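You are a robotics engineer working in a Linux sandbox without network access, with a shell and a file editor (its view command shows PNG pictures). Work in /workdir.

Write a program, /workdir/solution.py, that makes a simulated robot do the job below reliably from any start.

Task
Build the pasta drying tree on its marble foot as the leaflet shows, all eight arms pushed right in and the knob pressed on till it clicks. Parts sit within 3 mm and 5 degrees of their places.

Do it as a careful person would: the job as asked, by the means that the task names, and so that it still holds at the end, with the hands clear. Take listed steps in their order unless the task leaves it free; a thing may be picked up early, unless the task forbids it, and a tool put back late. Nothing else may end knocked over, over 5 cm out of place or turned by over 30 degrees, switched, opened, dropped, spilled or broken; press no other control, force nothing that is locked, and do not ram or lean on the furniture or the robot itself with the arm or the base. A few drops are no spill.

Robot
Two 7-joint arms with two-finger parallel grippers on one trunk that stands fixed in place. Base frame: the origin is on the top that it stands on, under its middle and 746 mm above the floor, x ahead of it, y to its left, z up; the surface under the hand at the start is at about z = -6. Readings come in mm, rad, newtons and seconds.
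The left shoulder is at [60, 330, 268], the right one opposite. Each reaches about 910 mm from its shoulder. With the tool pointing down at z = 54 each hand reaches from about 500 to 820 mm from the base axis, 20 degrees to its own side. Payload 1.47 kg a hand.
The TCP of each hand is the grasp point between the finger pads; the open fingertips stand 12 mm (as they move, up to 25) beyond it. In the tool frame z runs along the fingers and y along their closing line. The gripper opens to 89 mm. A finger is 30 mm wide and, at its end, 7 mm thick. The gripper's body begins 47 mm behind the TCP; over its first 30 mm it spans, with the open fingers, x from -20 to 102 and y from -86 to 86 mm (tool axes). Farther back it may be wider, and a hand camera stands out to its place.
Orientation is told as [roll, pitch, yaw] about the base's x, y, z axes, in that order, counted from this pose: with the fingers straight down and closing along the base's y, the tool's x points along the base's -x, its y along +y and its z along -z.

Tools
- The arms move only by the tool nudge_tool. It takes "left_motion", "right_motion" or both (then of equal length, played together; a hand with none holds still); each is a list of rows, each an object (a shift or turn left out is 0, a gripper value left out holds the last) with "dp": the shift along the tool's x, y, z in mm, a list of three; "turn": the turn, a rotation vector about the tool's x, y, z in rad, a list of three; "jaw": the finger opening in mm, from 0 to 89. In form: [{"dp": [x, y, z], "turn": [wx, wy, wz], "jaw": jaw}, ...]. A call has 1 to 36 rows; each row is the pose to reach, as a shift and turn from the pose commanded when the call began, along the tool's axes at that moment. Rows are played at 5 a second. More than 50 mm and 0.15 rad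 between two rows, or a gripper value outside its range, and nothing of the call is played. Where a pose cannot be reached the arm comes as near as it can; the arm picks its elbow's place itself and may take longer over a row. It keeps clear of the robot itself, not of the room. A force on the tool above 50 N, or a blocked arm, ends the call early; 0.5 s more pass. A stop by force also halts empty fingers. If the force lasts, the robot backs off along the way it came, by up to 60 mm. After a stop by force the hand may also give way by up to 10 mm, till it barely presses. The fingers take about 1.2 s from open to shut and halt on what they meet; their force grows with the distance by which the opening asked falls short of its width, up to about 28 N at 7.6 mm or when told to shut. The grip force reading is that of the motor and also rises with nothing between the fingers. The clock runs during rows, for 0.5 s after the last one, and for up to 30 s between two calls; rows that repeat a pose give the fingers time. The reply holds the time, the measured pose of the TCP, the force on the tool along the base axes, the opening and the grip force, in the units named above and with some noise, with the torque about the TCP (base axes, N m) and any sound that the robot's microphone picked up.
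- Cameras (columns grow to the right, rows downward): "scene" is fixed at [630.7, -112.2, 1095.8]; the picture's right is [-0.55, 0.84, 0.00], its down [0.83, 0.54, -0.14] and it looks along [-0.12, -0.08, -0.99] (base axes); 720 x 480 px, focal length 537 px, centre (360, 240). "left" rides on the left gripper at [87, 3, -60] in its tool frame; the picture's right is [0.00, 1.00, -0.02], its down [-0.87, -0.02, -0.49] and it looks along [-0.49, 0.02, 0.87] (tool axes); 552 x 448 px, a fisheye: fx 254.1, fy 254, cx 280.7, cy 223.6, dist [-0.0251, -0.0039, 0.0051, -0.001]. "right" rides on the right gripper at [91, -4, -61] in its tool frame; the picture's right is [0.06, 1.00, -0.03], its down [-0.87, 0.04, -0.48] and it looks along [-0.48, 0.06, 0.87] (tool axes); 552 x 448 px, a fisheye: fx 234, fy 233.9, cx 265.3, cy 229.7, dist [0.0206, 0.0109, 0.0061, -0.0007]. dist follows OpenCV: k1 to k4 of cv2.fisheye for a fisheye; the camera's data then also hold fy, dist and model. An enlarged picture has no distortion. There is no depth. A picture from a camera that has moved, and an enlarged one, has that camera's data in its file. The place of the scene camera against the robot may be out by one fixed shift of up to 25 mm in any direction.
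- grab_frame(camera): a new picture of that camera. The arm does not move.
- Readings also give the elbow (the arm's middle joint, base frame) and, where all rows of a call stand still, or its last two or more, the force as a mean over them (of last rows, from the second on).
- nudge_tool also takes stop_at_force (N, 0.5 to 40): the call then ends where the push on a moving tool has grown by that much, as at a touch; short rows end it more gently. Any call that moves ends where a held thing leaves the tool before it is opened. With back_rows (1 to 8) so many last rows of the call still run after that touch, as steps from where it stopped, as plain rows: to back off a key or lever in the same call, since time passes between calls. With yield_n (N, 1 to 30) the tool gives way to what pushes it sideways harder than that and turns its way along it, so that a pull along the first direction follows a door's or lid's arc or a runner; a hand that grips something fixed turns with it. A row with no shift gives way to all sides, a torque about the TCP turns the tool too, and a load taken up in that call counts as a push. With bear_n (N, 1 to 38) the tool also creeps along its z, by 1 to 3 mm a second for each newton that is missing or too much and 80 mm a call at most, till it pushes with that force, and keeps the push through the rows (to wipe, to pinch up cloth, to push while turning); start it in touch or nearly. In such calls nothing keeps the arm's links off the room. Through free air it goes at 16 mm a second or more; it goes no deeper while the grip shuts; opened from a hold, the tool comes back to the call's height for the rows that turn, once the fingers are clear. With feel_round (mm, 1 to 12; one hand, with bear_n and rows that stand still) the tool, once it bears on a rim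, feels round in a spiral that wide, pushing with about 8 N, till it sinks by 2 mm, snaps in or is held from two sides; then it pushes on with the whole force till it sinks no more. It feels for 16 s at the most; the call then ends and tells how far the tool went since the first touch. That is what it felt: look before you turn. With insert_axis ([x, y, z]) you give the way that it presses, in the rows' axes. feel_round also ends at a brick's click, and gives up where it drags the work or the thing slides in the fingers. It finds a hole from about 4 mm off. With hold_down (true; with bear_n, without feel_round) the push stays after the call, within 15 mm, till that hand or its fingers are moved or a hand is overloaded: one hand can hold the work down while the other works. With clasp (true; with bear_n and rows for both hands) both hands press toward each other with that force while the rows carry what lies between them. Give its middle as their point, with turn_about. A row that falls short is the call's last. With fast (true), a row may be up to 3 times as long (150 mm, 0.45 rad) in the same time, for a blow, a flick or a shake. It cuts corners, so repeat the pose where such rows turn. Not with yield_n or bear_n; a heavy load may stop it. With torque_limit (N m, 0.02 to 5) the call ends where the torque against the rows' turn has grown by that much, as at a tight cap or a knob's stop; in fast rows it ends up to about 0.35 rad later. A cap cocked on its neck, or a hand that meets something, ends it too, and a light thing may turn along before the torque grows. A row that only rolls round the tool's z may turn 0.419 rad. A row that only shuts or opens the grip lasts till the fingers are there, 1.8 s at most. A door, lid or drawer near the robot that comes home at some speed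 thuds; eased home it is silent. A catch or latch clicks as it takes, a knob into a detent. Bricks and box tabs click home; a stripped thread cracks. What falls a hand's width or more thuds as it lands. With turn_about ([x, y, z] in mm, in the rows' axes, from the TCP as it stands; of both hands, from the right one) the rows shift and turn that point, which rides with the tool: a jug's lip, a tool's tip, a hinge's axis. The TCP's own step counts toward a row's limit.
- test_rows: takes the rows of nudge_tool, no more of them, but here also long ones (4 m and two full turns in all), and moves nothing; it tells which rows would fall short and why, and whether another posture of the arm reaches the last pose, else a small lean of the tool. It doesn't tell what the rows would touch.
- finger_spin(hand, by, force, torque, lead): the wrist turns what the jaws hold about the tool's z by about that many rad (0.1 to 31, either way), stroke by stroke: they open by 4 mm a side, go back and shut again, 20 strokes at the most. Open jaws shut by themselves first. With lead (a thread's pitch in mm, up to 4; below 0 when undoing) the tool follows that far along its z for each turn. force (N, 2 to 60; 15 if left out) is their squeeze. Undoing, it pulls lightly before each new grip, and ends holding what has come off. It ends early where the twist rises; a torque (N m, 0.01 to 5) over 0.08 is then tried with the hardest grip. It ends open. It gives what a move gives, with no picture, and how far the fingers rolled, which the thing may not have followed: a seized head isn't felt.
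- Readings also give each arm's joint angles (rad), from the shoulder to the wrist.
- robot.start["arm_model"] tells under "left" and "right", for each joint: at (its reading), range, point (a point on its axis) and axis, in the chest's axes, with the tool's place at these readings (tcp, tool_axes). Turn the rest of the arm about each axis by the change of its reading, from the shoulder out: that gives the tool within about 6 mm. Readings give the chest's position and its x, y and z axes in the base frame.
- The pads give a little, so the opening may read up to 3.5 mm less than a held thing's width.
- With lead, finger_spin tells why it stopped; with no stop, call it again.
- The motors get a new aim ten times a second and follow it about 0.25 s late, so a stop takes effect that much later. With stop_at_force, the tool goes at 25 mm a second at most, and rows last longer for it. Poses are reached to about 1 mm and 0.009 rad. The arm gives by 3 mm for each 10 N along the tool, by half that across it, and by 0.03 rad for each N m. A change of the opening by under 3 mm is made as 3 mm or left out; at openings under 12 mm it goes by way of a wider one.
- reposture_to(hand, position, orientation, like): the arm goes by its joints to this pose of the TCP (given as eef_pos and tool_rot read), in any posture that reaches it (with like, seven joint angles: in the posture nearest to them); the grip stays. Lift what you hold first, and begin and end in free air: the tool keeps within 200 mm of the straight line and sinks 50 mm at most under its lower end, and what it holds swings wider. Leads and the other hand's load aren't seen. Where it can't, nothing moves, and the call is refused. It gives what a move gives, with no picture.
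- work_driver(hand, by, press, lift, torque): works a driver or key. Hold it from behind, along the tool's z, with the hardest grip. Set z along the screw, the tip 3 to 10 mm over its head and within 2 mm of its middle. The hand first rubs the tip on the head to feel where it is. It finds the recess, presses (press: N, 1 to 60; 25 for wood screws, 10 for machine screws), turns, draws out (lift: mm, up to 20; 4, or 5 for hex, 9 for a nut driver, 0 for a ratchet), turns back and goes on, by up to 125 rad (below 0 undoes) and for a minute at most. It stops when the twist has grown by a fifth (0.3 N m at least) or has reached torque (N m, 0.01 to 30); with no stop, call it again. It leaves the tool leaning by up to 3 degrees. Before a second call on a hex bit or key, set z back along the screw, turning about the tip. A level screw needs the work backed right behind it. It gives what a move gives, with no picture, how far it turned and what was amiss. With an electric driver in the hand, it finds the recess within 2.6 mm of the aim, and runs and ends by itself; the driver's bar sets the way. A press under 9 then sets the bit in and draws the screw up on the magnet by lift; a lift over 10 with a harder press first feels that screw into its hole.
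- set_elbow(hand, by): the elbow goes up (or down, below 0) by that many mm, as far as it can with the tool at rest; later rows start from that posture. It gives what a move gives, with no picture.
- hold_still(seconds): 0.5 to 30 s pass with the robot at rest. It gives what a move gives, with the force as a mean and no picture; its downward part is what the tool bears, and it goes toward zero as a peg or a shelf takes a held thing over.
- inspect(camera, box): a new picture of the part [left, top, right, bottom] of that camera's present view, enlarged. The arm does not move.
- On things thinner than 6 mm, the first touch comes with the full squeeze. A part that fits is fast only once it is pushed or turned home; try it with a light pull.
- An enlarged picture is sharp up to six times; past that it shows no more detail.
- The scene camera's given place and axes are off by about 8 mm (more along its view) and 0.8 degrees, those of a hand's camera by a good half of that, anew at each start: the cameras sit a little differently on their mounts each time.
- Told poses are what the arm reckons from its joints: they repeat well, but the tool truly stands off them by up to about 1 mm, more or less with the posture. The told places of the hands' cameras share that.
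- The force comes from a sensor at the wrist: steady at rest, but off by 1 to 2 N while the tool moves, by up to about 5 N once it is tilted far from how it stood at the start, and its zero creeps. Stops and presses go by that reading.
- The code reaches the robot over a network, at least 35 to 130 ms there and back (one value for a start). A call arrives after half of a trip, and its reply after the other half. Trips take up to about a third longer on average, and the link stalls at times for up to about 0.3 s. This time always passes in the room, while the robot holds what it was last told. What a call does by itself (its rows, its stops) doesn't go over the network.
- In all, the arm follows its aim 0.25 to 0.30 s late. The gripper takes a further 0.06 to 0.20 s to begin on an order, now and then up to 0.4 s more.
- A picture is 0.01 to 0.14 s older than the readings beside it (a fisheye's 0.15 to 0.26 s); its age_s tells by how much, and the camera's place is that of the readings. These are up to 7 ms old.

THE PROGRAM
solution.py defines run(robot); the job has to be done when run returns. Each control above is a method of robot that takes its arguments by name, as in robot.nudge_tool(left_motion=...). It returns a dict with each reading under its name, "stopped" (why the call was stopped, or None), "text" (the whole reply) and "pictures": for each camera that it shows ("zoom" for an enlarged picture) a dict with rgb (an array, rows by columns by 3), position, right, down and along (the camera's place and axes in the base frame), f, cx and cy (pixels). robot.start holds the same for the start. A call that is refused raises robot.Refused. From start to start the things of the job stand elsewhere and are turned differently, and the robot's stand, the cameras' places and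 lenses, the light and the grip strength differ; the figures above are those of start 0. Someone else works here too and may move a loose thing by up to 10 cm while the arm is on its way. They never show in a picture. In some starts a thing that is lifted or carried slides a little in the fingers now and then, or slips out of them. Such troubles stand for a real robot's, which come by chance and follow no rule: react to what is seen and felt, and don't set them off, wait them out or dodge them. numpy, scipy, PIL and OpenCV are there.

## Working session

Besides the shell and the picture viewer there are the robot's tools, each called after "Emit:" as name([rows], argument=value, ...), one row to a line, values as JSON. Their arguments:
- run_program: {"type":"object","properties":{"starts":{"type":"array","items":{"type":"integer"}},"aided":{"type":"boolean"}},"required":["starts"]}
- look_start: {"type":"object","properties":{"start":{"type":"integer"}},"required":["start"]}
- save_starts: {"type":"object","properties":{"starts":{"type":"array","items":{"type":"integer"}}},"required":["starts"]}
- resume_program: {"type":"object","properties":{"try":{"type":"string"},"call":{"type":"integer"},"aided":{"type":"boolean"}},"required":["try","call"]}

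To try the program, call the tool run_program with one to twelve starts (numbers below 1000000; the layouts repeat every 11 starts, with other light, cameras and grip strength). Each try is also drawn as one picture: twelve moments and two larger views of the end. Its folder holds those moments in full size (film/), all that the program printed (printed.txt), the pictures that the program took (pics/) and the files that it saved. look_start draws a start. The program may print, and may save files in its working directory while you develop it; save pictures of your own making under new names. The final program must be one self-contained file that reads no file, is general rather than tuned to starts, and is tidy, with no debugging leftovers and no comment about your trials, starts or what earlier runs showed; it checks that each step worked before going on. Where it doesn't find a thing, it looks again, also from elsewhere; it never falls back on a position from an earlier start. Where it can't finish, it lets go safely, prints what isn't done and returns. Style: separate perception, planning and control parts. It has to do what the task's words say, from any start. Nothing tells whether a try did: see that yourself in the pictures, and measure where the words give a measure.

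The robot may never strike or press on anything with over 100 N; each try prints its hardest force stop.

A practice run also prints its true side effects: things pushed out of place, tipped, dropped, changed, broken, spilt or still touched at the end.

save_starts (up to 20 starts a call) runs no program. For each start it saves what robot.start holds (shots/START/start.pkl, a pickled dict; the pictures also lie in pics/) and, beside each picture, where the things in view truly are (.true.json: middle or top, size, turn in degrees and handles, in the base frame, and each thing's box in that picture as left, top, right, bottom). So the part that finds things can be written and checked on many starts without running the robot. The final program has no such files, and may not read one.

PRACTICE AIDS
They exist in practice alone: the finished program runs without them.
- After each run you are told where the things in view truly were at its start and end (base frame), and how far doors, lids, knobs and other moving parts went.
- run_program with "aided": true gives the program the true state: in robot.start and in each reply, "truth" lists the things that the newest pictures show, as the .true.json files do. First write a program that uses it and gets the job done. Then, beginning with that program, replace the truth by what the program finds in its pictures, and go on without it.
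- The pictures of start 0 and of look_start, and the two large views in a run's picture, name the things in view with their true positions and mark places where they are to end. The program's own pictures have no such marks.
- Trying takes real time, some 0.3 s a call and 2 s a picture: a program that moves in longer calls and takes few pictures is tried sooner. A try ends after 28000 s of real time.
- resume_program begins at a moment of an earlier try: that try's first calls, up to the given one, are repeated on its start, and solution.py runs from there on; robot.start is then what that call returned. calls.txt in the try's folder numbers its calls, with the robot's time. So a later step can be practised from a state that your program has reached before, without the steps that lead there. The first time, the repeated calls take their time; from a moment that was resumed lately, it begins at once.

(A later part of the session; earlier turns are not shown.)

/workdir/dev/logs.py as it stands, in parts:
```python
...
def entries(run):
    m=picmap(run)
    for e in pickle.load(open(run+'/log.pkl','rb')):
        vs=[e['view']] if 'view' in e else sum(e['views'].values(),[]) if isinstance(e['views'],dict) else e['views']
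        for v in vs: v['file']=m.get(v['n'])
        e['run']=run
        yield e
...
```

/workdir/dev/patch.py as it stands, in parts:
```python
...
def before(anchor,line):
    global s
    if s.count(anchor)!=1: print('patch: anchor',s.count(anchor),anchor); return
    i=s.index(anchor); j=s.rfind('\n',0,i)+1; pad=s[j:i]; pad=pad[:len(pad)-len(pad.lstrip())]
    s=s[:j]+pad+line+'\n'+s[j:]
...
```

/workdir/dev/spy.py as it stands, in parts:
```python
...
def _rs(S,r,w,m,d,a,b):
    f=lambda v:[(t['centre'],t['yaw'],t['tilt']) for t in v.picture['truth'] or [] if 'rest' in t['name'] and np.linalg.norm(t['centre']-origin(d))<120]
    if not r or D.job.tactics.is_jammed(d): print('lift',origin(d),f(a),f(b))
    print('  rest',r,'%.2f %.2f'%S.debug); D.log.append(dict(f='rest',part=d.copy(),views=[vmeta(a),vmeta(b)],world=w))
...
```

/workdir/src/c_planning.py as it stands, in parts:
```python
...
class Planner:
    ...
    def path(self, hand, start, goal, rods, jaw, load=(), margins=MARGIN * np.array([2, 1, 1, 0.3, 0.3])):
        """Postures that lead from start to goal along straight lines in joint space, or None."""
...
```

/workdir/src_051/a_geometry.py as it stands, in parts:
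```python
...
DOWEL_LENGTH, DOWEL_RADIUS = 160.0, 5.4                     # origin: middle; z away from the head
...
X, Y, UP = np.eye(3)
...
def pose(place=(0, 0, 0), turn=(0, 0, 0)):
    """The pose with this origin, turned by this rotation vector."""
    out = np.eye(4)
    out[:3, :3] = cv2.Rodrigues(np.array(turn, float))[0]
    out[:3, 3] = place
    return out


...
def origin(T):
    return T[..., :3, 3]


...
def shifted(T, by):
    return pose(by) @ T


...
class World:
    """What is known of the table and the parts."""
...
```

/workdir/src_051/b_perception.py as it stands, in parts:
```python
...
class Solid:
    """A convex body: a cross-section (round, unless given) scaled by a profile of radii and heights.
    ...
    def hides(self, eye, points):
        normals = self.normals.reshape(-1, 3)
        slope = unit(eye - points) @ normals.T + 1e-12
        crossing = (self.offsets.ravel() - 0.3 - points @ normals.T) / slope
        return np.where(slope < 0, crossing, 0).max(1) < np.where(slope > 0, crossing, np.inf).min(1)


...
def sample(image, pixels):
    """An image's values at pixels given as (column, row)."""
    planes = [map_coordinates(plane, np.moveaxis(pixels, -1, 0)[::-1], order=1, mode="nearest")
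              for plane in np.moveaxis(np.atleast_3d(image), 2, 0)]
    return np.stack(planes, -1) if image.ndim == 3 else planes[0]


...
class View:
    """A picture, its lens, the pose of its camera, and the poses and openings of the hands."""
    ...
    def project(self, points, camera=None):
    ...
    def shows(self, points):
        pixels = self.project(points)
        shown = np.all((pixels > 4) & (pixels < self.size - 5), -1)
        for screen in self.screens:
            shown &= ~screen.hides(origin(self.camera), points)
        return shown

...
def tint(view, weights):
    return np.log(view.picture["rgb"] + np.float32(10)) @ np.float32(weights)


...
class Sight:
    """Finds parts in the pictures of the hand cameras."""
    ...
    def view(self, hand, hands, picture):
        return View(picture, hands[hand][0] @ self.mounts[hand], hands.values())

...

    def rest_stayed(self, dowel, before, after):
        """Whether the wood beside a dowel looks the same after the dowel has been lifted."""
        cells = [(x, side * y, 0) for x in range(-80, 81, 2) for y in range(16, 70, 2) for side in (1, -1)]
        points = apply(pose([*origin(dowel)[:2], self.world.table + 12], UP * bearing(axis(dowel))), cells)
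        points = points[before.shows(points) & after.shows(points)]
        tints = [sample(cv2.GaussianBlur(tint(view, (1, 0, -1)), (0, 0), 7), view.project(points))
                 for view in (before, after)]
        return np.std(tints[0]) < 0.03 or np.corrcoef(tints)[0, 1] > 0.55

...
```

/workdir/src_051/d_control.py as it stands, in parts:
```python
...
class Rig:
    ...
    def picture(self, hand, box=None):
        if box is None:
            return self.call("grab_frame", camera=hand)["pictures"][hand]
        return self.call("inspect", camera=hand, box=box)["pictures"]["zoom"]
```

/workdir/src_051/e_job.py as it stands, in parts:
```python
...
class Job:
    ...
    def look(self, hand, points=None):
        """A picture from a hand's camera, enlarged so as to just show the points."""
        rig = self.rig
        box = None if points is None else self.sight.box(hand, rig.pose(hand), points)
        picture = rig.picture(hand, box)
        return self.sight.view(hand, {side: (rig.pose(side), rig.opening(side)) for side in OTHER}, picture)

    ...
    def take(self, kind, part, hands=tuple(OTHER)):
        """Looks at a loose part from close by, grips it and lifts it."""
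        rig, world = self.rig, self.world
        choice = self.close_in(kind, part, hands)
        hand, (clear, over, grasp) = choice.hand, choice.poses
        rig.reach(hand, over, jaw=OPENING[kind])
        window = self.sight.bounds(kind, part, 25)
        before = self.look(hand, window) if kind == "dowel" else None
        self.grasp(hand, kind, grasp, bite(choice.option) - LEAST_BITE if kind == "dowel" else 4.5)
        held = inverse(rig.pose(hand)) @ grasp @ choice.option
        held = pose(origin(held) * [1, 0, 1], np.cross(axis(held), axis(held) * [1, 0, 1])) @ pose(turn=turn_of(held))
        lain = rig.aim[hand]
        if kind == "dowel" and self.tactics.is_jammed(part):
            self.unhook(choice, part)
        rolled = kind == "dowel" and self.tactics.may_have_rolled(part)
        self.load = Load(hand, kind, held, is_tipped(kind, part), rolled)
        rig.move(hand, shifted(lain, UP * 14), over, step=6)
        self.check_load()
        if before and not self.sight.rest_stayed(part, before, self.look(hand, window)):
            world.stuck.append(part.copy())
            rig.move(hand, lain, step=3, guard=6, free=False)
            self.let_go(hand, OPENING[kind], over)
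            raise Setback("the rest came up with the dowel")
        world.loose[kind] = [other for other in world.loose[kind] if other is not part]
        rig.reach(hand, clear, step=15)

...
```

View /workdir/pics/s.png

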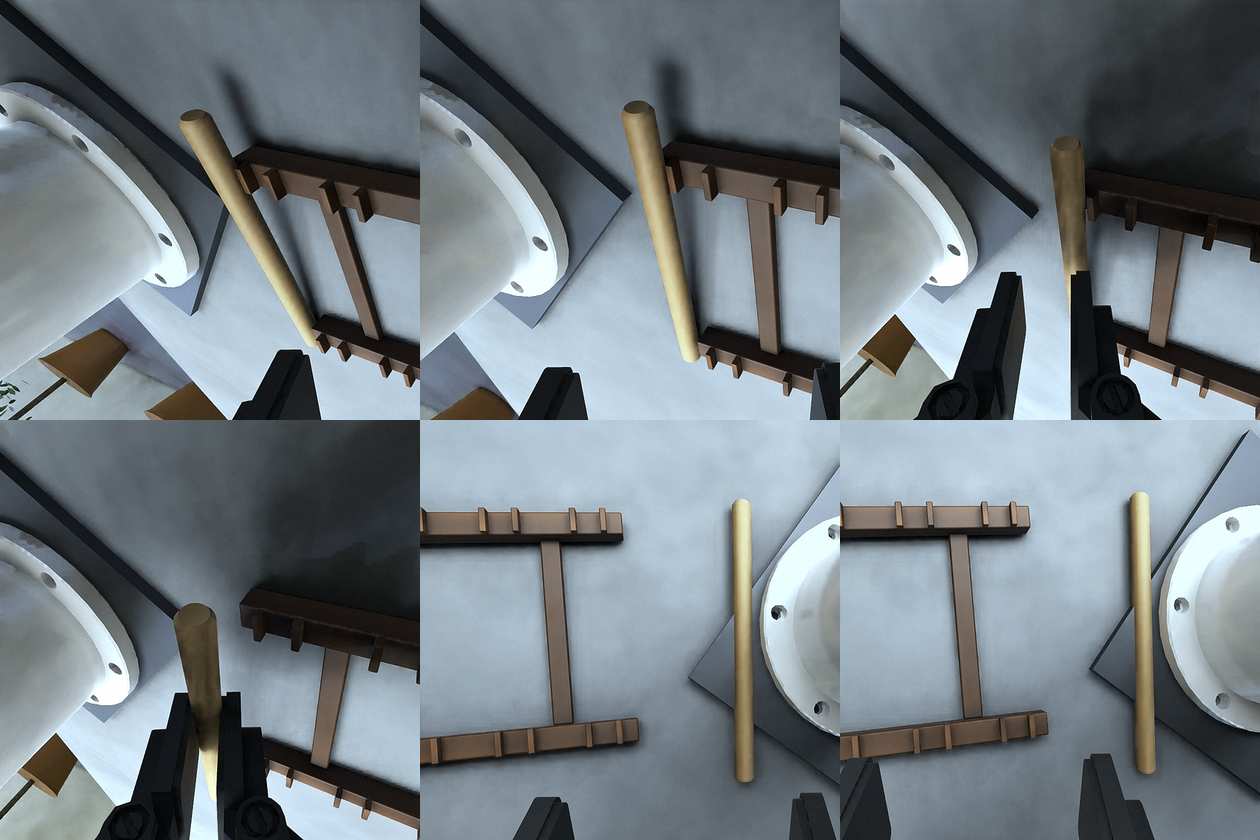

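```bash
cd /workdir && cat dev/off.py; cat dev/spy.py; cat dev/fake.py | head -70; ls dev; ls -d runs/0[34]* | tr '\n' ' '
```

```text
"""offline job from the resume state baked into solution.py"""
import sys,pickle,numpy as np; sys.path.insert(0,'/workdir')
import solution as S
def offline(n):
    st=pickle.load(open(f'/workdir/shots/{n}/start.pkl','rb')); R=type('R',(),{})(); R.start=st; R.Refused=KeyError
    job=S.D.job=S.Job(R); vars(job.world).update(S._S['world']); job.sight.mounts.update(S._S['mounts']); return job

# ---------------- spy
_Fit=Fit.__init__
def _fit(self,shape,guess,views,spread):
    _Fit(self,shape,guess,views,spread)
    f=_sys._getframe(1)
    while f.f_code.co_name in('fit','fit_loose','see','<listcomp>','fit_load'): f=f.f_back
    who=f.f_code.co_name; w=D.job.world; k=shape.kind; err=''
    held=who in('check_hold','sight_dowel'); tool=D.job.rig.pose(D.job.load.hand) if held else f.f_locals['tool'] if who=='misalignment' else np.eye(4)
    P=tool@self.part
    ts=[t for t in views[-1].picture.get('truth') or [] if t['name']==NAMES[k]]
    if ts:
        mid=w.on_axis(P,{'foot':-13,'head':38.5,'knob':14.5}.get(k,0))
        t=min(ts,key=lambda t:np.linalg.norm(mid-t['centre'])); T=true_pose(k,t,w,P)
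        up=k in('foot','head') or k=='post' and abs(P[2,2])>.8
        err='err %s yaw %.1f tilt %.1f/%s'%(mid-t['centre'],wrap(bearing(axis(P,0 if up else 2))-bearing(axis(T,0 if up else 2)))/DEG,np.degrees(np.arccos(np.clip(P[2,2],-1,1))),t['tilt'])
    c=inverse(guess)@self.part
    print('  fit',who,k,'n',[v.picture['n'] for v in views],'mark %.2f'%self.mark,'at',origin(P),'moved',origin(self.part)-origin(guess),turn_of(c)/DEG,err)
    D.log.append(dict(f='fit',who=who,kind=k,guess=guess.copy(),part=self.part.copy(),mark=self.mark,spread=spread,views=[vmeta(v) for v in views],world=wmeta(w),tool=tool))
Fit.__init__=_fit
def _wrap(name,show):
    fn=getattr(Sight,name)
    def g(self,*a):
        self.debug=None; w=wmeta(self.world); m=dict(self.mounts); r=fn(self,*a); show(self,r,w,m,*a); return r
    g.__code__=g.__code__.replace(co_name=name); setattr(Sight,name,g)
_wrap('fit_loose',lambda S,r,w,m,k,*a: r is not None and print('  fit   found',k,origin(r),'tilt %.0f'%(tilt_of(r)/DEG)))
def _rs(S,r,w,m,d,a,b):
    f=lambda v:[(t['centre'],t['yaw'],t['tilt']) for t in v.picture['truth'] or [] if 'rest' in t['name'] and np.linalg.norm(t['centre']-origin(d))<120]
    if not r or D.job.tactics.is_jammed(d): print('lift',origin(d),f(a),f(b))
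    print('  rest',r,'%.2f %.2f'%S.debug); D.log.append(dict(f='rest',part=d.copy(),views=[vmeta(a),vmeta(b)],world=w))
_wrap('rest_stayed',_rs)
_wrap('spot',lambda S,r,w,m,k,v,n: D.log.append(dict(f='spot',kind=k,views=[vmeta(v)],world=w,found=r)))
def _cal(S,r,w0,m,looks):
    D.log.append(dict(f='calibrate',views=[vmeta(v) for h,v in looks],who=[h for h,v in looks],world=w0,mounts=m))
    w=S.world; sol,fits=S.debug
    ts=[t for h,v in looks for t in v.picture['truth'] or [] if t['name']=='marble foot']
    print('calib',len(fits),'of',len(looks),'foot',origin(w.foot),'table %.1f D %.1f'%(w.table,170*w.scale),[(t['centre'],t['foot_top_z'],t['size'][0]) for t in ts[:1]],'rms',np.sqrt((sol.fun[18:].reshape(-1,6)**2).mean(0)))
    print('  fit  mounts',(sol.x[5:].reshape(2,3,3)*[[4],[.4],[.6]]).ravel().round(1))
_wrap('calibrate',_cal)
"""kinematic dry run: python3 dev/fake.py SEED LAYOUTS..."""
import pickle,time,sys,glob; sys.path.insert(0,"/workdir")
for f in sorted(glob.glob('/workdir/src/*.py')): exec(compile(open(f).read(),f,'exec'))
src=open('/workdir/dev/study.py').read().split("if __name__")[0].split('\n',2)[2]; exec(src)
LOGGED={0:'028_start0',1:'028_start1',2:'028_start2',3:'028_start3',4:'028_start4',6:'027_start6',7:'028_start7',8:'028_start8',10:'028_start10'}
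class FRig(Rig):
    def __init__(self,robot):
        self.reading=dict(robot.start,stopped=None,text='heard: snap'); self.offset={h:np.zeros(3) for h in OTHER}
        self.P={h:Rig.pose(self,h) for h in OTHER}; self.aim=dict(self.P); self.hops=0; self.worst=(99,''); self.legs=[]
    def pose(self,h): return self.P[h].copy()
    def put(self,h,Q):
        J=self.job; pl=J.planner; o=OTHER[h]
        self.reading[h+'_joint angles']=Q[-1]; self.P[h]=self.aim[h]=J.arms[h].tool(Q[-1:])[0]
        g=pl.gaps(h,Q,np.vstack([MAST,pl.arm_rods(o,self.posture(o),self.opening(o))]),self.opening(h),fingers=False)[:,:2].min()
        f=sys._getframe(1)
        while f.f_code.co_name in('move','reach','travel','go','grip','move_both'): f=f.f_back
        self.worst=min(self.worst,(int(g),f.f_code.co_name))
    def move(self,h,*goals,step=25.,jaw=None,guard=None,free=True):
        arm=self.job.arms[h]; Q=[self.posture(h)]; last=self.aim[h]
        if jaw is not None: self.reading[h+'_opening']=jaw
        for g in goals:
            c=inverse(last)@g; n=int(np.linalg.norm(origin(c))/25+np.linalg.norm(turn_of(c))/.13)+1
            for k in range(1,n+1):
                q,ok=arm.follow((last@pose(origin(c)*k/n,turn_of(c)*k/n))[None],Q[-1][None])
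                if not ok[0] or np.minimum(q-arm.low,arm.high-q).min()<0: self.put(h,np.array(Q)); self.reading['stopped']='ik'; return False
                Q.append(q[0])
            last=g
        self.put(h,np.array(Q)); return True
    def twist(self,*a): pass
    def move_both(self,sh,count=3): return all([self.move(h,shifted(self.aim[h],s)) for h,s in sh.items()])
    def grip(self,h,jaw):
        f=sys._getframe(1); k=f.f_locals.get('kind') if f.f_code.co_name=='grasp' else 'dowel' if f.f_code.co_name=='turn_tree' else None
        self.reading[h+'_opening']=WIDTHS[k][0]*self.job.world.scale if k else jaw; return self.opening(h)
    def travel(self,h,arm,postures,share=1):
        self.legs.append(len(postures))
        for g in postures:
            self.hops+=int(np.abs((g-self.posture(h))/HOP).max())+1; self.put(h,np.linspace(self.posture(h),g,30))
class FJob(Job):
    def look(self,*a): return None
    def see(self,h,k,guess,*a): return guess
    def check_hold(self): pass
    def fit_load(self,*v): return True
    def sight_dowel(self,hand,holder,hole):
        for gap in(45,14): self.rig.reach(hand,self.world.seat(hole)@pose(UP*(HOLE_DEPTH+gap))@inverse(self.load.held))
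    def feed(self,out,depth): h=self.load.hand; self.rig.reach(h,shifted(self.rig.aim[h],(depth()-12)*out)); r=roll_of(self.load.held)/DEG; abs(r)>3 and print('Setback: roll %d'%r); return 12,True
    def feel_fit(self,mouth,depth,rolls):
        print('Setback: rolls %d %d'%(rolls.min()/DEG,rolls.max()/DEG)); self.roll_load(mouth,rolls.min(),-UP*11); self.roll_load(mouth,rolls.max(),-UP*11); return 0.,0.
    def push_end(self,h,o,seat): self.rig.reach(h,self.tactics.push_pose(seat)); return -2
    def shift_foot(self,hand,post): Job.shift_foot(self,hand,post)
    def unhook(self,t,d):
        c=self.tactics.pinning(t,d); T=c.poses[2] if c.mark>0 else np.eye(4); print('Setback: pin %s %.0f/%.0f d%.0f %d %d'%(t.hand[0],t.mark,c.mark,np.linalg.norm((apply(T,UP*24)-origin(d))[:2]),np.degrees(np.arcsin(-T[2,0])),np.degrees(np.arcsin(T[2,1])))); Job.unhook(self,t,d)
    def survey(self,w): raise Setback('survey')
def make(L,seed):
    global Rig
    st,w,_=setup(L); R=np.random.default_rng([L,seed])
    if L in LOGGED:
        lw=[e for e in pickle.load(open(f'/workdir/runs/{LOGGED[L]}/log.pkl','rb')) if e['f']=='state' and e['step']==3][0]['world']
        w.loose['dowel']=[pose_along([*origin(d)[:2],w.table+w.scale*(11.5 if abs(d[2,2])>.056 else 17)],unit(axis(d)*[1,1,0])+UP*(abs(d[2,2])>.056)*.11*np.sign(d[2,2])) for d in lw['loose']['dowel']]
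    if seed:
        k=R.uniform(.93,1.06)/w.scale; w.scale*=k; t=R.uniform(-12,0); J=0 if seed<100 else 1
        G=pose([300,0,0]+J*R.normal(0,20,3)*[1,1,0],UP*J*R.normal(0,.08))@pose([-300,0,0])
        for p in [w.foot]+sum(w.loose.values(),[]): p[2,3]=t+(p[2,3]-w.table)*k; p[:2,3]+=R.normal(0,1,2); p[:]=G@p
        if J:
            for p in [w.foot]+w.loose['post']: p[:]=turned(p,origin(p),R.uniform(0,6.3))
        w.table=t
    S=Sight.__new__(Sight); S.world=w
    w.outline=[c[:2] for k,ps in [('foot',[w.foot]),*w.loose.items()] for p in ps for c in S.bounds(k,p,-5)]; w.seen_dowels=[d.copy() for d in w.loose['dowel']]
    keep=Rig; Rig=type('X',(),dict(__new__=lambda c,r:FRig(r),pose=keep.pose)); job=FJob(type('R',(),dict(start=st))); Rig=keep
    vars(job.world).update(vars(w)); job.rig.job=job; job.sight.fit_loose=lambda k,g,v:g.copy(); job.sight.crooked_arms=lambda v:set()
    return job
e1.py
e2.py
e3.py
e4.py
e5.py
e6.py
e7.py
ed.py
eh.py
end.py
events.py
fake.py
fake_tip.py
fstat.py
inject.py
kin0.py
lib0.py
logs.py
loose.py
m1.py
m2.py
m3.py
m4.py
mkresume.py
off.py
ov.py
ov2.py
p1.py
p2.py
p3.py
p4.py
p5.py
p6.py
p7.py
p8.py
p9.py
patch.py
pl.py
shim.py
show.py
spy.py
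stub.py
study.py
study2.py
study3.py
study4.py
study5.py
track.py
x1.py
x2.py
x3.py
x4.py
x5.py
x6.py
x7.py
x8.py
runs/030_start1 runs/030_start10 runs/030_start12 runs/030_start18 runs/030_start2 runs/030_start21 runs/030_start3 runs/030_start4 runs/030_start5 runs/030_start6 runs/030_start7 runs/030_start9 runs/031_start4 runs/032_start4 runs/033_start4 runs/034_start4 runs/035_start7 runs/036_start33 runs/036_start34 runs/036_start35 runs/036_start36 runs/036_start37 runs/036_start38 runs/036_start39 runs/036_start40 runs/036_start41 runs/036_start42 runs/036_start43 runs/037_start33 runs/037_start34 runs/037_start36 runs/037_start43 runs/039_start33 runs/041_start20 runs/041_start28 runs/041_start34 runs/041_start35 runs/041_start38 runs/041_start40 runs/041_start43 runs/042_start43 runs/043_start43 runs/044_start43 runs/045_start34 runs/046_start34 runs/047_start34 runs/048_start34 runs/049_start43 
```

```bash
cd /workdir && sed -n 75,170p src/c_planning.py; sed -n 255,332p src/c_planning.py
```

```text
        frames = [np.broadcast_to(np.eye(4), (len(Q), 4, 4))]
        for k in range(7):
            frames.append(frames[-1] @ steps[:, k])
        return np.stack(frames, 1)

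    def tool(self, Q):
        return self.links(Q)[:, 7] @ self.tool_at

    def follow(self, goals, Q, keep_swing=False, rounds=14):
        """The postures in which the arm ends if it goes to the goals by the least joint motion,
        and whether it gets there."""
        Q = np.array(Q, float)
        for _ in range(rounds):
            links = self.links(Q)
            tool = links[:, 7] @ self.tool_at
            twist = np.cross(tool[:, :3, :3], goals[:, :3, :3], axis=1).sum(2) / 2
            error = np.hstack([(origin(goals) - origin(tool)) / 300, twist])
            if np.abs(error).max() < 1e-4:
                break
            axes = np.einsum("nkij,kj->nki", links[:, :7, :3, :3], self.axes)
            points = np.einsum("nkij,kj->nki", links[:, :7, :3, :3], self.points) + origin(links[:, :7])
            rates = np.concatenate([np.cross(axes, origin(tool)[:, None] - points) / 300, axes], 2)
            if keep_swing:
                rates[:, 2] = 0
            gram = rates.transpose(0, 2, 1) @ rates + 1e-3 * np.eye(6)
            step = (rates @ np.linalg.solve(gram, error[..., None]))[..., 0]
            Q += step / np.maximum(1, np.abs(step).max(1, keepdims=True) / 0.4)
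        facing = np.einsum("nij,nij->n", tool[:, :3, :3], goals[:, :3, :3]) > 2.9
        return Q, facing & (np.abs(error).max(1) < 2e-3)

    def solve(self, goals, swing):
        """Elbow-up postures for the goals, with the upper arm rolled by swing."""
        wrist = origin(goals) - 247 * axis(goals) - self.points[1]
        out = np.maximum(np.hypot(wrist[:, 0], wrist[:, 1]) - 76, 40)
        span = np.clip(np.hypot(out, wrist[:, 2]), 150, 635)
        upper, lower = 298.0, 351.0
        Q = np.zeros((len(goals), 7))
        Q[:, 1] = (np.arctan2(out, wrist[:, 2]) - 0.18
                   - np.arccos((upper ** 2 + span ** 2 - lower ** 2) / (2 * upper * span)))
        Q[:, 3] = 0.40 + np.arccos((span ** 2 - upper ** 2 - lower ** 2) / (2 * upper * lower))
        Q[:, 0], Q[:, 2] = self.sense * (bearing(wrist) - 0.8 * swing), self.sense * swing
        rest = (np.linalg.inv(self.links(Q)[:, 7] @ self.tool_at @ inverse(self.tool_upright))
                @ goals @ inverse(self.tool_upright))
        Q[:, 4] = self.sense * np.arctan2(rest[:, 1, 2], rest[:, 0, 2])
        Q[:, 5] = np.arccos(np.clip(rest[:, 2, 2], -1, 1))
        Q[:, 6] = self.sense * np.arctan2(rest[:, 2, 1], -rest[:, 2, 0])
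        Q, reached = self.follow(goals, Q, keep_swing=True)
        Q[:, ::2] = wrap(Q[:, ::2])
        return Q, reached

    def freedom(self, Q):
        """How far the joints are from their stops, a stretched elbow and a straight wrist."""
        stops = np.minimum(Q - self.low, self.high - Q).min(1)
        return np.minimum(stops, np.minimum(Q[:, 3] - 0.6, np.abs(Q[:, 5]) - 0.1))

    def balls(self, Q, jaw, load=(), fingers=True):
        """Centres (for each posture) and radii of balls that cover the arm, the hand and its load."""
        body = origin(self.camera) - 22 * axis(self.camera)
        hand = [(-37, 0, -92, 23), (-37, 0, -110, 23), (*body, 26), (62, 0, -112, 22)]
        for side in (-1, 1):
            hand += [(0, 22 * side, -74, 33), (0, 17 * side, -105, 36), (0, 13 * side, -135, 38),
                     (0, side * (39 + 0.37 * jaw), -42 - 0.28 * jaw, 16), (0, side * (jaw / 2 + 6), -25, 17)]
        if fingers:
            hand += [(0, side * (jaw / 2 + 4), z, 16) for side in (-1, 1) for z in (-5, 12)]
        hand = np.array(hand + list(load), float)
        links = self.links(Q)
        on_arm = np.einsum("nkij,kj->nki", links[:, self.ball_links, :3], self.ball_places)
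        tool = links[:, 7] @ self.tool_at
        on_hand = np.einsum("nij,kj->nki", tool[:, :3, :3], hand[:, :3]) + origin(tool)[:, None]
        return np.concatenate([on_arm, on_hand], 1), np.r_[ARM_BALLS[:, 4], hand[:, 3]]


def rod_gaps(centres, radii, rods):
    """For each posture, the least gap between its balls and the rods."""
    start, along = rods[:, :3], rods[:, 3:6] - rods[:, :3]
    points = centres.reshape(-1, 3)
    length = (along ** 2).sum(1) + 1e-9
    onto = points @ along.T - (start * along).sum(1)
    share = np.clip(onto / length, 0, 1)
    square = (points ** 2).sum(1)[:, None] - 2 * points @ start.T + (start ** 2).sum(1)
    gaps = np.sqrt(np.maximum(square - share * (2 * onto - share * length), 0)) - rods[:, 6]
    return (gaps.min(1).reshape(centres.shape[:2]) - radii).min(1)


def beyond_hull(corners, points):
    """How far points are outside the convex hull of some corners, seen from above."""
    faces = ConvexHull(corners).equations
    return (points[..., :2] @ faces[:, :2].T + faces[:, 2]).max(-1)


def apart(posture, other):
    """A distance between postures in which joints count by how far they move the arm."""
    return np.linalg.norm((posture - other) * [1, 1, 0.8, 0.8, 0.5, 0.5, 0.25], axis=-1)


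def find_route(start, goal, vias, free):

    def __init__(self, world, arms):
        self.world, self.arms = world, arms
        self.random = np.random.default_rng(0)
        self.rest = {}
        self.way_back = {hand: np.zeros((0, 7)) for hand in arms}
        self.balked = []            # hands and postures that they have failed to reach
        for hand, arm in arms.items():
            self.rest[hand] = arm.solve(tool_pose(arm.base + [370, 0.08 * arm.base[1], 370], 0)[None], 0.0)[0][0]

    def obstacles(self, without=None):
        world, s = self.world, self.world.scale
        rods = list(MAST)
        if without != "head":
            rods += [(*world.on_axis(head, 30), *world.on_axis(head, 42), 42 * s) for head in world.loose["head"]]
        if world.post_stands and without != "tree":
            rods.append((*origin(world.foot), *world.on_axis(world.foot, 150), 19 * s))
        if world.head is not None and without != "tree":
            rods.append((*world.on_axis(world.head, 36), *world.on_axis(world.head, 42), 42 * s))
            for hole in world.filled:
                dowel = world.seat(hole)
                rods.append((*world.on_axis(dowel, -60), *world.on_axis(dowel, 78), 8 * s))
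        return np.array(rods)

    def arm_rods(self, hand, posture, jaw=40.0, load=()):
        centres, radii = self.arms[hand].balls(posture[None], jaw, load)
        return np.column_stack([centres[0], centres[0], radii])

    def parked(self, hand):
        """An arm at rest, with the berth that the robot gives it."""
        return self.arm_rods(hand, self.rest[hand]) + 18 * np.eye(7)[6]

    def room_gaps(self, centres, radii):
        """Only the space over and just around the parts counts as free. It widens with height."""
        bases = [(x, 0.92 * arm.base[1]) for arm in self.arms.values() for x in (0, 110)]
        parked = [(x, 0.92 * arm.base[1]) for arm in self.arms.values() for x in (-80, 430)]
        height = centres[..., 2] - self.world.table
        low = np.minimum(80 + 0.45 * height, 185) - beyond_hull(bases + self.world.outline, centres)
        high = np.minimum(185 - beyond_hull(bases + parked + self.world.outline, centres), height - HEADROOM + MARGIN)
        return (np.maximum(low, high) - radii).min(1)

    def gaps(self, hand, Q, rods, jaw, load=(), fingers=True):
        """For each posture, an arm's clearance from itself, the rods, the table and the room."""
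        centres, radii = self.arms[hand].balls(Q, jaw, load, fingers)
        own = np.linalg.norm(centres[:, WRIST_BALL:, None] - centres[:, None, :UPPER_ARM_BALLS], axis=-1)
        own = (own - radii[WRIST_BALL:, None] - radii[:UPPER_ARM_BALLS]).min((1, 2))
        centres, radii = centres[:, COLUMN_BALLS:], radii[COLUMN_BALLS:]
        table = (centres[..., 2] - radii).min(1) - self.world.table - CLUTTER
        return np.column_stack([own, rod_gaps(centres, radii, rods), MARGIN + 15 * table,
                                MARGIN + 2 * (self.room_gaps(centres, radii) - MARGIN)])

    def room(self, hand, posture, tools, rods, jaw):
        """The clearance that an arm has in each of some tool poses near its present posture."""
        arm = self.arms[hand]
        Q, reached = arm.follow(tools, np.tile(posture, (len(tools), 1)))
        return reached * np.minimum(self.gaps(hand, Q, rods, jaw).min(1), 130 * arm.freedom(Q))

    def rate(self, hand, options, jaw, rods=None, without=None, swings=SWINGS, fingers=False):
        """Marks for options, each (tool poses in turn, cost, tag). A mark below 0 rules one out."""
        arm = self.arms[hand]
        if not options:
            return []
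        if rods is None:
            rods = self.parked(OTHER[hand])
        rods = np.vstack([self.obstacles(without), rods])
        poses = np.repeat(np.array([option[0] for option in options]), len(swings), 0)
        swing = np.tile(swings, len(options))
        postures = np.zeros(poses.shape[:2] + (7,))
        room = np.full(len(poses), AMPLE)
        alive = np.arange(len(poses))
        for k, opening in enumerate(np.broadcast_to(jaw, poses.shape[1])):
            Q, reached = (arm.follow(poses[alive, k], postures[alive, k - 1]) if k
                          else arm.solve(poses[:, 0], swing))
            postures[alive, k] = Q
            gap = np.minimum(self.gaps(hand, Q, rods, opening, fingers=fingers).min(1), 130 * arm.freedom(Q))
            room[alive] = np.where(reached, np.minimum(room[alive], gap), -np.inf)
            alive = alive[room[alive] >= MARGIN]
            if not len(alive):
```

```bash
cd /workdir && cat dev/logs.py | head -30; sed -n 1,110p src/b_perception.py
```

```text
import pickle,glob,os,json,sys,numpy as np
from PIL import Image
def picmap(run):
    ns=[int(l.split()[0]) for l in open(run+'/calls.txt') if 'inspect' in l or 'grab_frame' in l]
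    fs=sorted([f for f in glob.glob(run+'/pics/*.png') if not os.path.basename(f).startswith('000')],key=lambda f:int(os.path.basename(f).split('_')[0]))
    return dict(zip(ns,fs))
def picture(f):
    p=json.load(open(f[:-4]+'.json')); p['rgb']=np.array(Image.open(f).convert('RGB')); p['file']=f; return p
def entries(run):
    m=picmap(run)
    for e in pickle.load(open(run+'/log.pkl','rb')):
        vs=[e['view']] if 'view' in e else sum(e['views'].values(),[]) if isinstance(e['views'],dict) else e['views']
        for v in vs: v['file']=m.get(v['n'])
        e['run']=run
        yield e
if __name__=='__main__':
    sys.path.insert(0,'/workdir'); from sheet import sheet
    fs=[]
    for a in sys.argv[3:]:
        if a.isdigit(): fs.append(m[int(a)])
        else: m=picmap('/workdir/runs/'+a)
    sheet(fs,'/workdir/pics/s.png',int(sys.argv[1]),int(sys.argv[2]))

# ======================================================================================
# Perception: the parts' known shapes are fitted to the edges in the hand cameras' pictures
# ======================================================================================

SQUARE = np.array([(1, 1), (-1, 1), (-1, -1), (1, -1)], float)
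EASED_SQUARE = np.array([(1, .9), (.9, 1), (-.9, 1), (-1, .9), (-1, -.9), (-.9, -1), (.9, -1), (1, -.9)])
# How far a part may be from where it is expected: mm along, and degrees round, the x, y and z axes.
LYING, RESTING, ANYWHERE = (8, 8, 0.8, 0.3, 0.3, 5), (6, 6, 5, 3, 3, 4), (9, 9, 12, 2, 2, 9)
STANDING = (4, 4, 1, 1.5, 1.5, 5)
CHECKED, HELD, SLID = (2, 0.9, 1, 0.25, 0.6, 0.4), (3, 0.8, 3, 1, 3, 1), (8, 1, 8, 2, 12, 2)
MOUNT_ERRORS = np.array([[4.0], [0.4 * DEG], [0.6]])        # usual: a camera's shift and turn, a hand's offset
FAIR = {"foot": 0.45, "post": 0.5, "head": 0.36, "dowel": 0.55, "knob": 0.5}    # share of edges that has to match
HAIR = 0.2                  # by which an outline may seem wider or narrower than it is


class Solid:
    """A convex body: a cross-section (round, unless given) scaled by a profile of radii and heights.
    Besides its outline, the rims with the listed numbers show as edges."""

    def __init__(self, profile, frame=np.eye(4), section=None, rims=()):
        radii, heights = np.array([(0, profile[0][1]), *profile, (0, profile[-1][1])], float).T
        if section is None:
            sides = 4 * int(2.4 * np.sqrt(radii.max()))
            section = [heading(2 * np.pi * k / sides)[:2] * (1 + 3.3 / sides ** 2) for k in range(sides)]
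        section = np.pad(section, [(0, 0), (0, 1)])
        self.rings = apply(frame, radii[:, None, None] * section + heights[:, None, None] * UP)
        around = np.roll(self.rings, -1, 1) - self.rings
        self.normals = unit(np.cross(around[:-1] + around[1:], np.diff(self.rings, axis=0)))
        self.offsets = (self.normals * self.rings[:-1]).sum(-1)
        self.rims = np.isin(np.arange(len(profile)), rims)[:, None]

    def edges(self, eye):
        """Segments that show as edges from the eye, directed so that the body is on their left."""
        front = self.normals @ eye > self.offsets
        before = np.roll(front, 1, 1)
        level = np.stack([self.rings, np.roll(self.rings, -1, 1)], 2)[1:-1]
        rising = np.stack([self.rings[:-1], self.rings[1:]], 2)
        return np.vstack([level[front[1:] & (~front[:-1] | self.rims)], level[front[:-1] & ~front[1:], ::-1],
                          rising[before & ~front], rising[front & ~before, ::-1]])

    def hides(self, eye, points):
        normals = self.normals.reshape(-1, 3)
        slope = unit(eye - points) @ normals.T + 1e-12
        crossing = (self.offsets.ravel() - 0.3 - points @ normals.T) / slope
        return np.where(slope < 0, crossing, 0).max(1) < np.where(slope > 0, crossing, np.inf).min(1)


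class Shape:
    """A part as convex bodies, the rims of holes in them, and bodies that only screen it."""

    def __init__(self, kind, world):
        size = np.diag([world.scale] * 3 + [1])
        self.kind, self.screens, holes = kind, [], []
        dowel = [(4, -DOWEL_LENGTH / 2), (DOWEL_RADIUS, 2 - DOWEL_LENGTH / 2),
                 (DOWEL_RADIUS, DOWEL_LENGTH / 2 - 2), (4, DOWEL_LENGTH / 2)]
        if kind == "foot":
            self.solids = [Solid([(FOOT_RADIUS, 1.5 - FOOT_HEIGHT), (FOOT_RADIUS, -3), (FOOT_RADIUS - 4, 0)], size)]
            holes = [apply(size, np.pad(SQUARE * FOOT_HOLE / 2, [(0, 0), (0, 1)]))]
        elif kind == "post":
            end, shoulder, side = POST_LENGTH / 2, POST_LENGTH / 2 - TENON_LENGTH, POST_WIDTH / 2
            self.solids = [Solid([(side - 1, -shoulder), (side, 1 - shoulder), (side, shoulder - 1),
                                  (side - 1, shoulder)], size, EASED_SQUARE),
                           Solid([(TENON_WIDTH / 2, -end), (TENON_WIDTH / 2, end)], size, SQUARE, rims=[0, 1])]
        elif kind == "head":
            self.solids = [Solid([(COLLAR_RADIUS, 0), (COLLAR_RADIUS, 24)], size),
                           Solid([(COLLAR_RADIUS, COLLAR_TOP), *HULL["head"][1:3], (30.6, 52.5)], size, rims=[2]),
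                           Solid([(NECK_RADIUS, 50), (NECK_RADIUS, NECK_TOP)], size, rims=[1]),
                           Solid([(PEG_RADIUS, 60), (PEG_RADIUS, PEG_TOP - 1.4), (3.7, PEG_TOP)], size, rims=[2])]
            across, up = HOLE_RADIUS * np.array([heading(k * np.pi / 10)[:2] for k in range(20)]).T
            rim = np.column_stack([np.sqrt(DISC_RADIUS ** 2 - across ** 2), across, HOLE_HEIGHT + up])
            holes = [apply(pose(turn=UP * hole * np.pi / 4) @ size, rim) for hole in {*range(8)} - world.filled]
            for hole in world.filled:
                seat = world.seat(hole, np.eye(4)) @ size
                self.solids.append(Solid([(DOWEL_RADIUS, -70), (DOWEL_RADIUS, -35)], seat))
                self.screens.append(Solid(dowel, seat))
        elif kind == "dowel":
            self.solids = [Solid(dowel, size)]
        else:
            self.solids = [Solid(HULL["knob"], size, rims=[1])]
        self.holes = [np.stack([rim, np.roll(rim, 1, 0)], 1) for rim in holes]

    def strokes(self, part, view, count):
        """Short pieces, in the part's frame, of the edges that it would show in this pose."""
        eye = apply(inverse(part), origin(view.camera))
        segments = np.vstack([solid.edges(eye) for solid in self.solids] + self.holes)
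        lengths = np.linalg.norm(np.diff(unit(segments - eye), axis=1)[:, 0], axis=1) + 0.5 / np.linalg.norm(eye)
        places = np.interp((np.arange(1500) + 0.5) / 1500 * lengths.sum(), np.r_[0, np.cumsum(lengths)],
                           np.arange(len(segments) + 1))
        starts, ends = segments[places.astype(int)].transpose(1, 0, 2)
        points = starts + (places % 1)[:, None] * (ends - starts)
        strokes = np.stack([points, points + 0.3 * unit(ends - starts)], 1)
        strokes = strokes[view.shows(apply(part, points))]
        strokes = strokes[::max(1, len(strokes) // (2 * count))]
        for solid in self.solids + self.screens:
            strokes = strokes[~solid.hides(eye, strokes[:, 0])]
        return strokes[np.linspace(0, len(strokes) - 1, min(count, len(strokes))).astype(int)]


def may_be(kind, rgb):
    """Whether colours could be those of a part, in light or shade."""
    red, green, blue = np.log(rgb + 6.0).T
    fits = {"foot": np.abs(red - blue) < 0.6, "knob": green - red > -0.2, "head": red - blue > -0.3}
    return (rgb.max(1) < 28) | fits.get(kind, red - blue > 0.2)


def sample(image, pixels):
    """An image's values at pixels given as (column, row)."""
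    planes = [map_coordinates(plane, np.moveaxis(pixels, -1, 0)[::-1], order=1, mode="nearest")
              for plane in np.moveaxis(np.atleast_3d(image), 2, 0)]
```

```bash
cd /workdir && sed -n 110,185p src/b_perception.py; grep -n "def tint" -A6 src/b_perception.py; grep -n "def view" -A14 src/b_perception.py; grep -h "^  rest" runs/036*/printed.txt runs/037*/printed.txt runs/04[1-9]*/printed.txt | sort -k3 -n | awk '{printf "%s:%s/%s ", substr($2,1,1),$3,$4}'
```

```text
              for plane in np.moveaxis(np.atleast_3d(image), 2, 0)]
    return np.stack(planes, -1) if image.ndim == 3 else planes[0]


class Edges:
    """The sharp edges in a picture, each with a direction across it and the colour behind it."""

    def __init__(self, rgb):
        image = cv2.GaussianBlur(rgb.astype(np.float32), (0, 0), 1.0)
        light = image.mean(2)
        vivid = 2.5 * image - 1.5 * light[..., None]
        slope = cv2.Sobel(vivid, -1, 1, 0) + 1j * cv2.Sobel(vivid, -1, 0, 1)
        slope = np.sqrt((slope ** 2).mean(2)) / 8
        strength = np.abs(slope)
        contrast = strength / np.sqrt(light + 10)
        faintness = max(0.05, 2.5 * np.median(contrast)) / (contrast + 1e-6)
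        rows, columns = np.nonzero(faintness < 1)
        pixels, peak = np.column_stack([columns, rows]).astype(float), strength[rows, columns]
        across = np.column_stack([slope.real[rows, columns], slope.imag[rows, columns]]) / peak[:, None]
        wide_a, near_a, near_b, wide_b = (sample(strength, pixels + k * across) for k in (-3.5, -1, 1, 3.5))
        crest = (peak > near_a) & (peak >= near_b) & (peak > 0.8 * (wide_a + wide_b))
        shift = (near_a - near_b)[crest] / (near_a + near_b - 2 * peak)[crest] / 2
        self.pixels = np.tile(pixels[crest] + shift[:, None] * across[crest], (2, 1))
        self.across = np.vstack([across[crest], -across[crest]])
        self.doubt = np.tile(0.95 * faintness[rows, columns][crest], 2)
        self.colours = sample(image, self.pixels - 3 * self.across)
        self.trees = {}

    def nearest(self, kind, strokes, slack):
        """For strokes in the picture: how well an edge of such a part matches each, from 1 down to
        0 at slack pixels or half a radian off, and that edge's pixel."""
        if (kind, slack) not in self.trees:
            keys = np.column_stack([self.pixels / slack, 2 * self.across, self.doubt])
            self.trees[kind, slack] = KDTree(np.vstack([keys[may_be(kind, self.colours)], np.full(5, -1e3)]))
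        tree, starts = self.trees[kind, slack], strokes[..., 0, :]
        gaps, found = tree.query(np.concatenate([starts / slack, 2 * outward(strokes), 0 * starts[..., :1]], -1),
                                 distance_upper_bound=1)
        return 1 - np.minimum(gaps, 1) ** 2, tree.data[found % tree.n, :2] * slack


def outward(strokes):
    return unit(strokes[..., 1, :] - strokes[..., 0, :])[..., ::-1] * [-1, 1]


class View:
    """A picture, its lens, the pose of its camera, and the poses and openings of the hands."""

    def __init__(self, picture, camera, hands=()):
        self.picture, self.camera, self.hands = picture, camera, hands
        self.focal = np.array([picture["f"], picture.get("fy", picture["f"])], float)
        self.centre = np.array([picture["cx"], picture["cy"]], float)
        self.size = np.array(picture["rgb"].shape[1::-1])
        self.screens = []
        for tool, jaw in hands:
            self.screens += [Solid([(1, -60), (1, FINGERTIP + 1 - ((jaw - 15) / 21) ** 2)],
                                   tool @ pose(Y * side * (jaw / 2 + 7)), SQUARE * [16.5, 8]) for side in (-1, 1)]
            self.screens.append(Solid([(1, -140), (1, -45)], tool, SQUARE * [20, 53 + 0.37 * jaw]))

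    @cached_property
    def edges(self):
        return Edges(self.picture["rgb"])

    def within(self, frame):
        """The same view, told in another frame."""
        back = inverse(frame)
        return View(self.picture, back @ self.camera, [(back @ tool, jaw) for tool, jaw in self.hands])

    def project(self, points, camera=None):
        seen = apply(inverse(self.camera if camera is None else camera), points)
        if self.picture.get("model") != "fisheye":
            return seen[..., :2] / np.maximum(seen[..., 2:], 1e-3) * self.focal + self.centre
        off = np.linalg.norm(seen[..., :2], axis=-1, keepdims=True) + 1e-9
        angle = np.arctan2(off, seen[..., 2:])
        bent = angle * np.polyval([*self.picture["dist"][::-1], 1], np.minimum(angle, 1.4) ** 2)
        return seen[..., :2] * bent / off * self.focal + self.centre

279:def tint(view, weights):
280-    return np.log(view.picture["rgb"] + np.float32(10)) @ np.float32(weights)
281-
282-
283-def ring(radius, count=12):
284-    return radius * np.array([heading(2 * np.pi * k / count)[:2] for k in range(count)])
285-
--
354:        def tint_at(angle, points):
355-            corners = np.rint(points @ pose(turn=UP * angle)[:2, :2].T / cell).astype(int) + border
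356-            return [plan[i:i + grid.shape[0], j:j + grid.shape[1]] for i, j in corners]
357-
358-        angles = np.arange(0, 180 if kind in LONG else 1, 3) * DEG
359-        marks = np.array([look.contrast(partial(tint_at, angle)) for angle in angles])
360-        angles, marks, found = angles[marks.argmax(0)], marks.max(0), []
324:    def view(self, hand, hands, picture):
325-        return View(picture, hands[hand][0] @ self.mounts[hand], hands.values())
326-
327-    def box(self, hand, tool, points):
328-        """The part of a hand camera's picture that shows the points."""
329-        view = View(self.lenses[hand], tool @ self.mounts[hand])
330-        pixels = view.project(points)
331-        low = np.clip(pixels.min(0), 0, view.size - 40)
332-        return [int(edge) for edge in (*low, *np.clip(pixels.max(0), low + 40, view.size))]
333-
334-    def bounds(self, kind, part, margin, held=False):
335-        """Points round a part, or round its leading end if it is held."""
336-        radius, low, high = {"foot": (FOOT_RADIUS, 0, 0), "socket": (FOOT_HOLE, 0, 0),
337-                             "post": (POST_WIDTH / 2, -90, -35 if held else 90), "head": (DISC_RADIUS, 35, 55),
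338-                             "dowel": (DOWEL_RADIUS, -80, -10 if held else 80),
F:0.01/0.18 F:0.21/0.22 F:0.21/0.22 F:0.23/0.27 T:0.23/0.01 F:0.24/0.22 F:0.24/0.22 F:0.24/0.28 F:0.25/0.21 F:0.26/0.21 F:0.26/0.21 F:0.27/0.22 F:0.28/0.22 F:0.28/0.22 F:0.28/0.22 F:0.28/0.27 F:0.29/0.22 F:0.30/0.22 F:0.30/0.27 F:0.32/0.20 F:0.32/0.27 F:0.36/0.20 F:0.38/0.20 F:0.39/0.20 T:0.57/0.22 T:0.58/0.10 T:0.68/0.11 T:0.69/0.20 T:0.79/0.02 T:0.79/0.02 T:0.79/0.21 T:0.87/0.01 T:0.91/0.05 T:0.92/0.19 T:0.93/0.19 T:0.94/0.27 T:0.96/0.12 T:0.96/0.18 T:0.97/0.14 T:0.97/0.28 T:0.98/0.09 T:0.98/0.20 T:0.98/0.20 T:0.98/0.21 T:0.98/0.32 T:0.99/0.10 T:0.99/0.11 T:0.99/0.12 T:0.99/0.13 T:0.99/0.13 T:0.99/0.14 T:0.99/0.14 T:0.99/0.16 T:0.99/0.16 T:0.99/0.16 T:0.99/0.17 T:0.99/0.17 T:0.99/0.17 T:0.99/0.18 T:0.99/0.18 T:0.99/0.19 T:0.99/0.19 T:0.99/0.19 T:0.99/0.19 T:0.99/0.20 T:0.99/0.20 T:0.99/0.20 T:0.99/0.20 T:0.99/0.20 T:0.99/0.23 T:0.99/0.24 T:0.99/0.24 T:0.99/0.24 T:0.99/0.28 T:0.99/0.28 T:1.00/0.10 T:1.00/0.11 T:1.00/0.11 T:1.00/0.12 T:1.00/0.12 T:1.00/0.13 T:1.00/0.14 T:1.00/0.14 T:1.00/0.14 T:1.00/0.14 T:1.00/0.14 T:1.00/0.14 T:1.00/0.14 T:1.00/0.14 T:1.00/0.15 T:1.00/0.15 T:1.00/0.15 T:1.00/0.15 T:1.00/0.15 T:1.00/0.16 T:1.00/0.16 T:1.00/0.16 T:1.00/0.16 T:1.00/0.16 T:1.00/0.16 T:1.00/0.16 T:1.00/0.16 T:1.00/0.17 T:1.00/0.17 T:1.00/0.17 T:1.00/0.17 T:1.00/0.17 T:1.00/0.17 T:1.00/0.17 T:1.00/0.17 T:1.00/0.17 T:1.00/0.17 T:1.00/0.17 T:1.00/0.18 T:1.00/0.18 T:1.00/0.18 T:1.00/0.18 T:1.00/0.18 T:1.00/0.18 T:1.00/0.18 T:1.00/0.18 T:1.00/0.18 T:1.00/0.18 T:1.00/0.18 T:1.00/0.18 T:1.00/0.18 T:1.00/0.18 T:1.00/0.19 T:1.00/0.19 T:1.00/0.19 T:1.00/0.19 T:1.00/0.20 T:1.00/0.20 T:1.00/0.20 T:1.00/0.20 T:1.00/0.20 T:1.00/0.20 T:1.00/0.20 T:1.00/0.20 T:1.00/0.20 T:1.00/0.20 T:1.00/0.20 T:1.00/0.20 T:1.00/0.20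 T:1.00/0.21 T:1.00/0.21 T:1.00/0.21 T:1.00/0.21 T:1.00/0.21 T:1.00/0.21 T:1.00/0.22 T:1.00/0.22 T:1.00/0.22 T:1.00/0.22 T:1.00/0.22 T:1.00/0.22 T:1.00/0.22 T:1.00/0.23 T:1.00/0.23 T:1.00/0.23 T:1.00/0.23 T:1.00/0.23 T:1.00/0.23 T:1.00/0.23 T:1.00/0.23 T:1.00/0.23 T:1.00/0.23 T:1.00/0.23 T:1.00/0.23 T:1.00/0.24 T:1.00/0.24 T:1.00/0.24 T:1.00/0.24 T:1.00/0.24 T:1.00/0.24 T:1.00/0.24 T:1.00/0.24 T:1.00/0.24 T:1.00/0.25 T:1.00/0.25 T:1.00/0.25 T:1.00/0.26 T:1.00/0.27 T:1.00/0.28 T:1.00/0.28 T:1.00/0.30 T:1.00/0.32 T:1.00/0.32 
```

```bash
cd /workdir && cat > /tmp/e.py <<'EOF'
import sys
sys.path.insert(0,'dev'); from ed import *
sub('b','''    def rest_stayed(self, dowel, before, after):
        """Whether the wood beside a dowel looks the same after the dowel has been lifted."""
''','''    def rest_stayed(self, dowel, before, lifted, after):
        """Whether the wood beside a dowel looks the same after the dowel has been lifted."""
''')
sub('b','''        points = points[before.shows(points) & after.shows(points)]
        tints = [sample(cv2.GaussianBlur(tint(view, (1, 0, -1)), (0, 0), 7), view.project(points))
''','''        for view, part in ((before, dowel), (after, lifted)):
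            screen = Solid([(2 * DOWEL_RADIUS, -90), (2 * DOWEL_RADIUS, 90)], part)
            points = points[view.shows(points) & ~screen.hides(origin(view.camera), points)]
        tints = [sample(cv2.GaussianBlur(tint(view, (1, 0, -1)), (0, 0), 7), view.project(points))
''')
sub('e','self.sight.rest_stayed(part, before, self.look(hand, window))','self.sight.rest_stayed(part, before, rig.pose(hand) @ held, self.look(hand, window))')
sub('dev/spy.py','def _rs(S,r,w,m,d,a,b):','def _rs(S,r,w,m,d,a,_l,b):')
EOF
python3 /tmp/e.py; cat > /tmp/r.py <<'EOF'
import sys,glob; sys.path.insert(0,'/workdir/dev'); import logs
src=''.join(open(f).read() for f in sorted(glob.glob('/workdir/src/*.py'))).replace("        return np.std(tints[0]) < 0.03","        self.debug = np.corrcoef(tints)[0, 1], np.std(tints[0]), len(points)\n        return np.std(tints[0]) < 0.03")
exec(src)
out=[]
for run in sorted(glob.glob('/workdir/runs/036*')+glob.glob('/workdir/runs/037*')+glob.glob('/workdir/runs/04[1-4]*')):
    try: E=[e for e in logs.entries(run) if e['f']=='rest']
    except Exception as x: print(run,x); continue
    for e in E:
        S=Sight.__new__(Sight); S.world=World(); vars(S.world).update(e['world'])
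        if not all(v['file'] for v in e['views']): continue
        V=[View(logs.picture(v['file']),v['camera'],v['hands']) for v in e['views']]
        d=e['part']; r=S.rest_stayed(d,V[0],shifted(d,UP*24),V[1])
        z=[[t['centre'][2] for t in v['truth'] or [] if 'rest' in t['name'] and np.linalg.norm(t['centre']-origin(d))<120] for v in e['views']]
        out.append((*S.debug,r,(z[1][0]-z[0][0]) if all(z) else None,run[-11:],e['views'][0]['n']))
out.sort()
for o in out[:45]: print('%.2f %.2f %d'%o[:3],*o[3:])
print(len(out),min(o[2] for o in out))
EOF
OMP_NUM_THREADS=1 python3 /tmp/r.py
```

```text
-0.00 0.19 2922 False 22.0 036_start43 603
0.20 0.22 2832 False 15.0 041_start34 345
0.21 0.22 2828 False 15.0 041_start34 265
0.23 0.01 1619 True None 036_start40 586
0.23 0.23 3103 False 14.0 041_start34 388
0.24 0.22 3109 False 23.0 036_start43 165
0.25 0.22 2945 False 19.0 036_start43 244
0.25 0.22 2915 False 18.0 037_start43 239
0.25 0.21 2820 False 24.0 037_start43 160
0.26 0.27 3140 False 20.0 036_start34 217
0.27 0.22 3004 False 23.0 041_start34 165
0.27 0.22 2511 False 16.0 037_start43 286
0.28 0.28 3095 False 20.0 036_start34 189
0.28 0.22 2546 False 17.0 037_start43 319
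0.28 0.22 2527 False 19.0 036_start43 339
0.29 0.22 2498 False 18.0 036_start43 312
0.30 0.27 3124 False 18.0 041_start34 226
0.30 0.22 2506 False 18.0 036_start43 285
0.32 0.27 3126 False 16.0 041_start34 305
0.33 0.20 2623 False 16.0 041_start43 141
0.34 0.27 3091 False 17.0 041_start34 186
0.37 0.20 2640 False 16.0 041_start43 182
0.39 0.20 2662 False 15.0 041_start43 256
0.40 0.20 2619 False 15.0 041_start43 219
0.57 0.22 2859 True 0.0 041_start34 431
0.69 0.20 2656 True 0.0 041_start43 293
0.79 0.02 2136 True None 041_start38 694
0.79 0.21 2608 True 0.0 037_start43 408
0.79 0.02 3269 True None 041_start38 793
0.87 0.01 2829 True None 041_start38 289
0.91 0.05 2232 True None 041_start28 278
0.94 0.27 2820 True 0.0 037_start34 168
0.97 0.28 2851 True 0.0 036_start34 244
0.97 0.11 2630 True 0.0 041_start35 561
0.98 0.10 2302 True 0.0 036_start35 566
0.98 0.20 3099 True 0.0 036_start42 161
0.98 0.32 3067 True 0.0 041_start34 676
0.98 0.14 3033 True 0.0 037_start34 572
0.99 0.22 2801 True 0.0 036_start42 343
0.99 0.19 2980 True 0.0 036_start43 632
0.99 0.24 3098 True 0.0 041_start40 257
0.99 0.10 3036 True 0.0 041_start38 627
0.99 0.20 2274 True 0.0 041_start40 559
0.99 0.19 3026 True 0.0 036_start38 561
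0.99 0.17 3072 True 0.0 041_start40 493
188 1619
```

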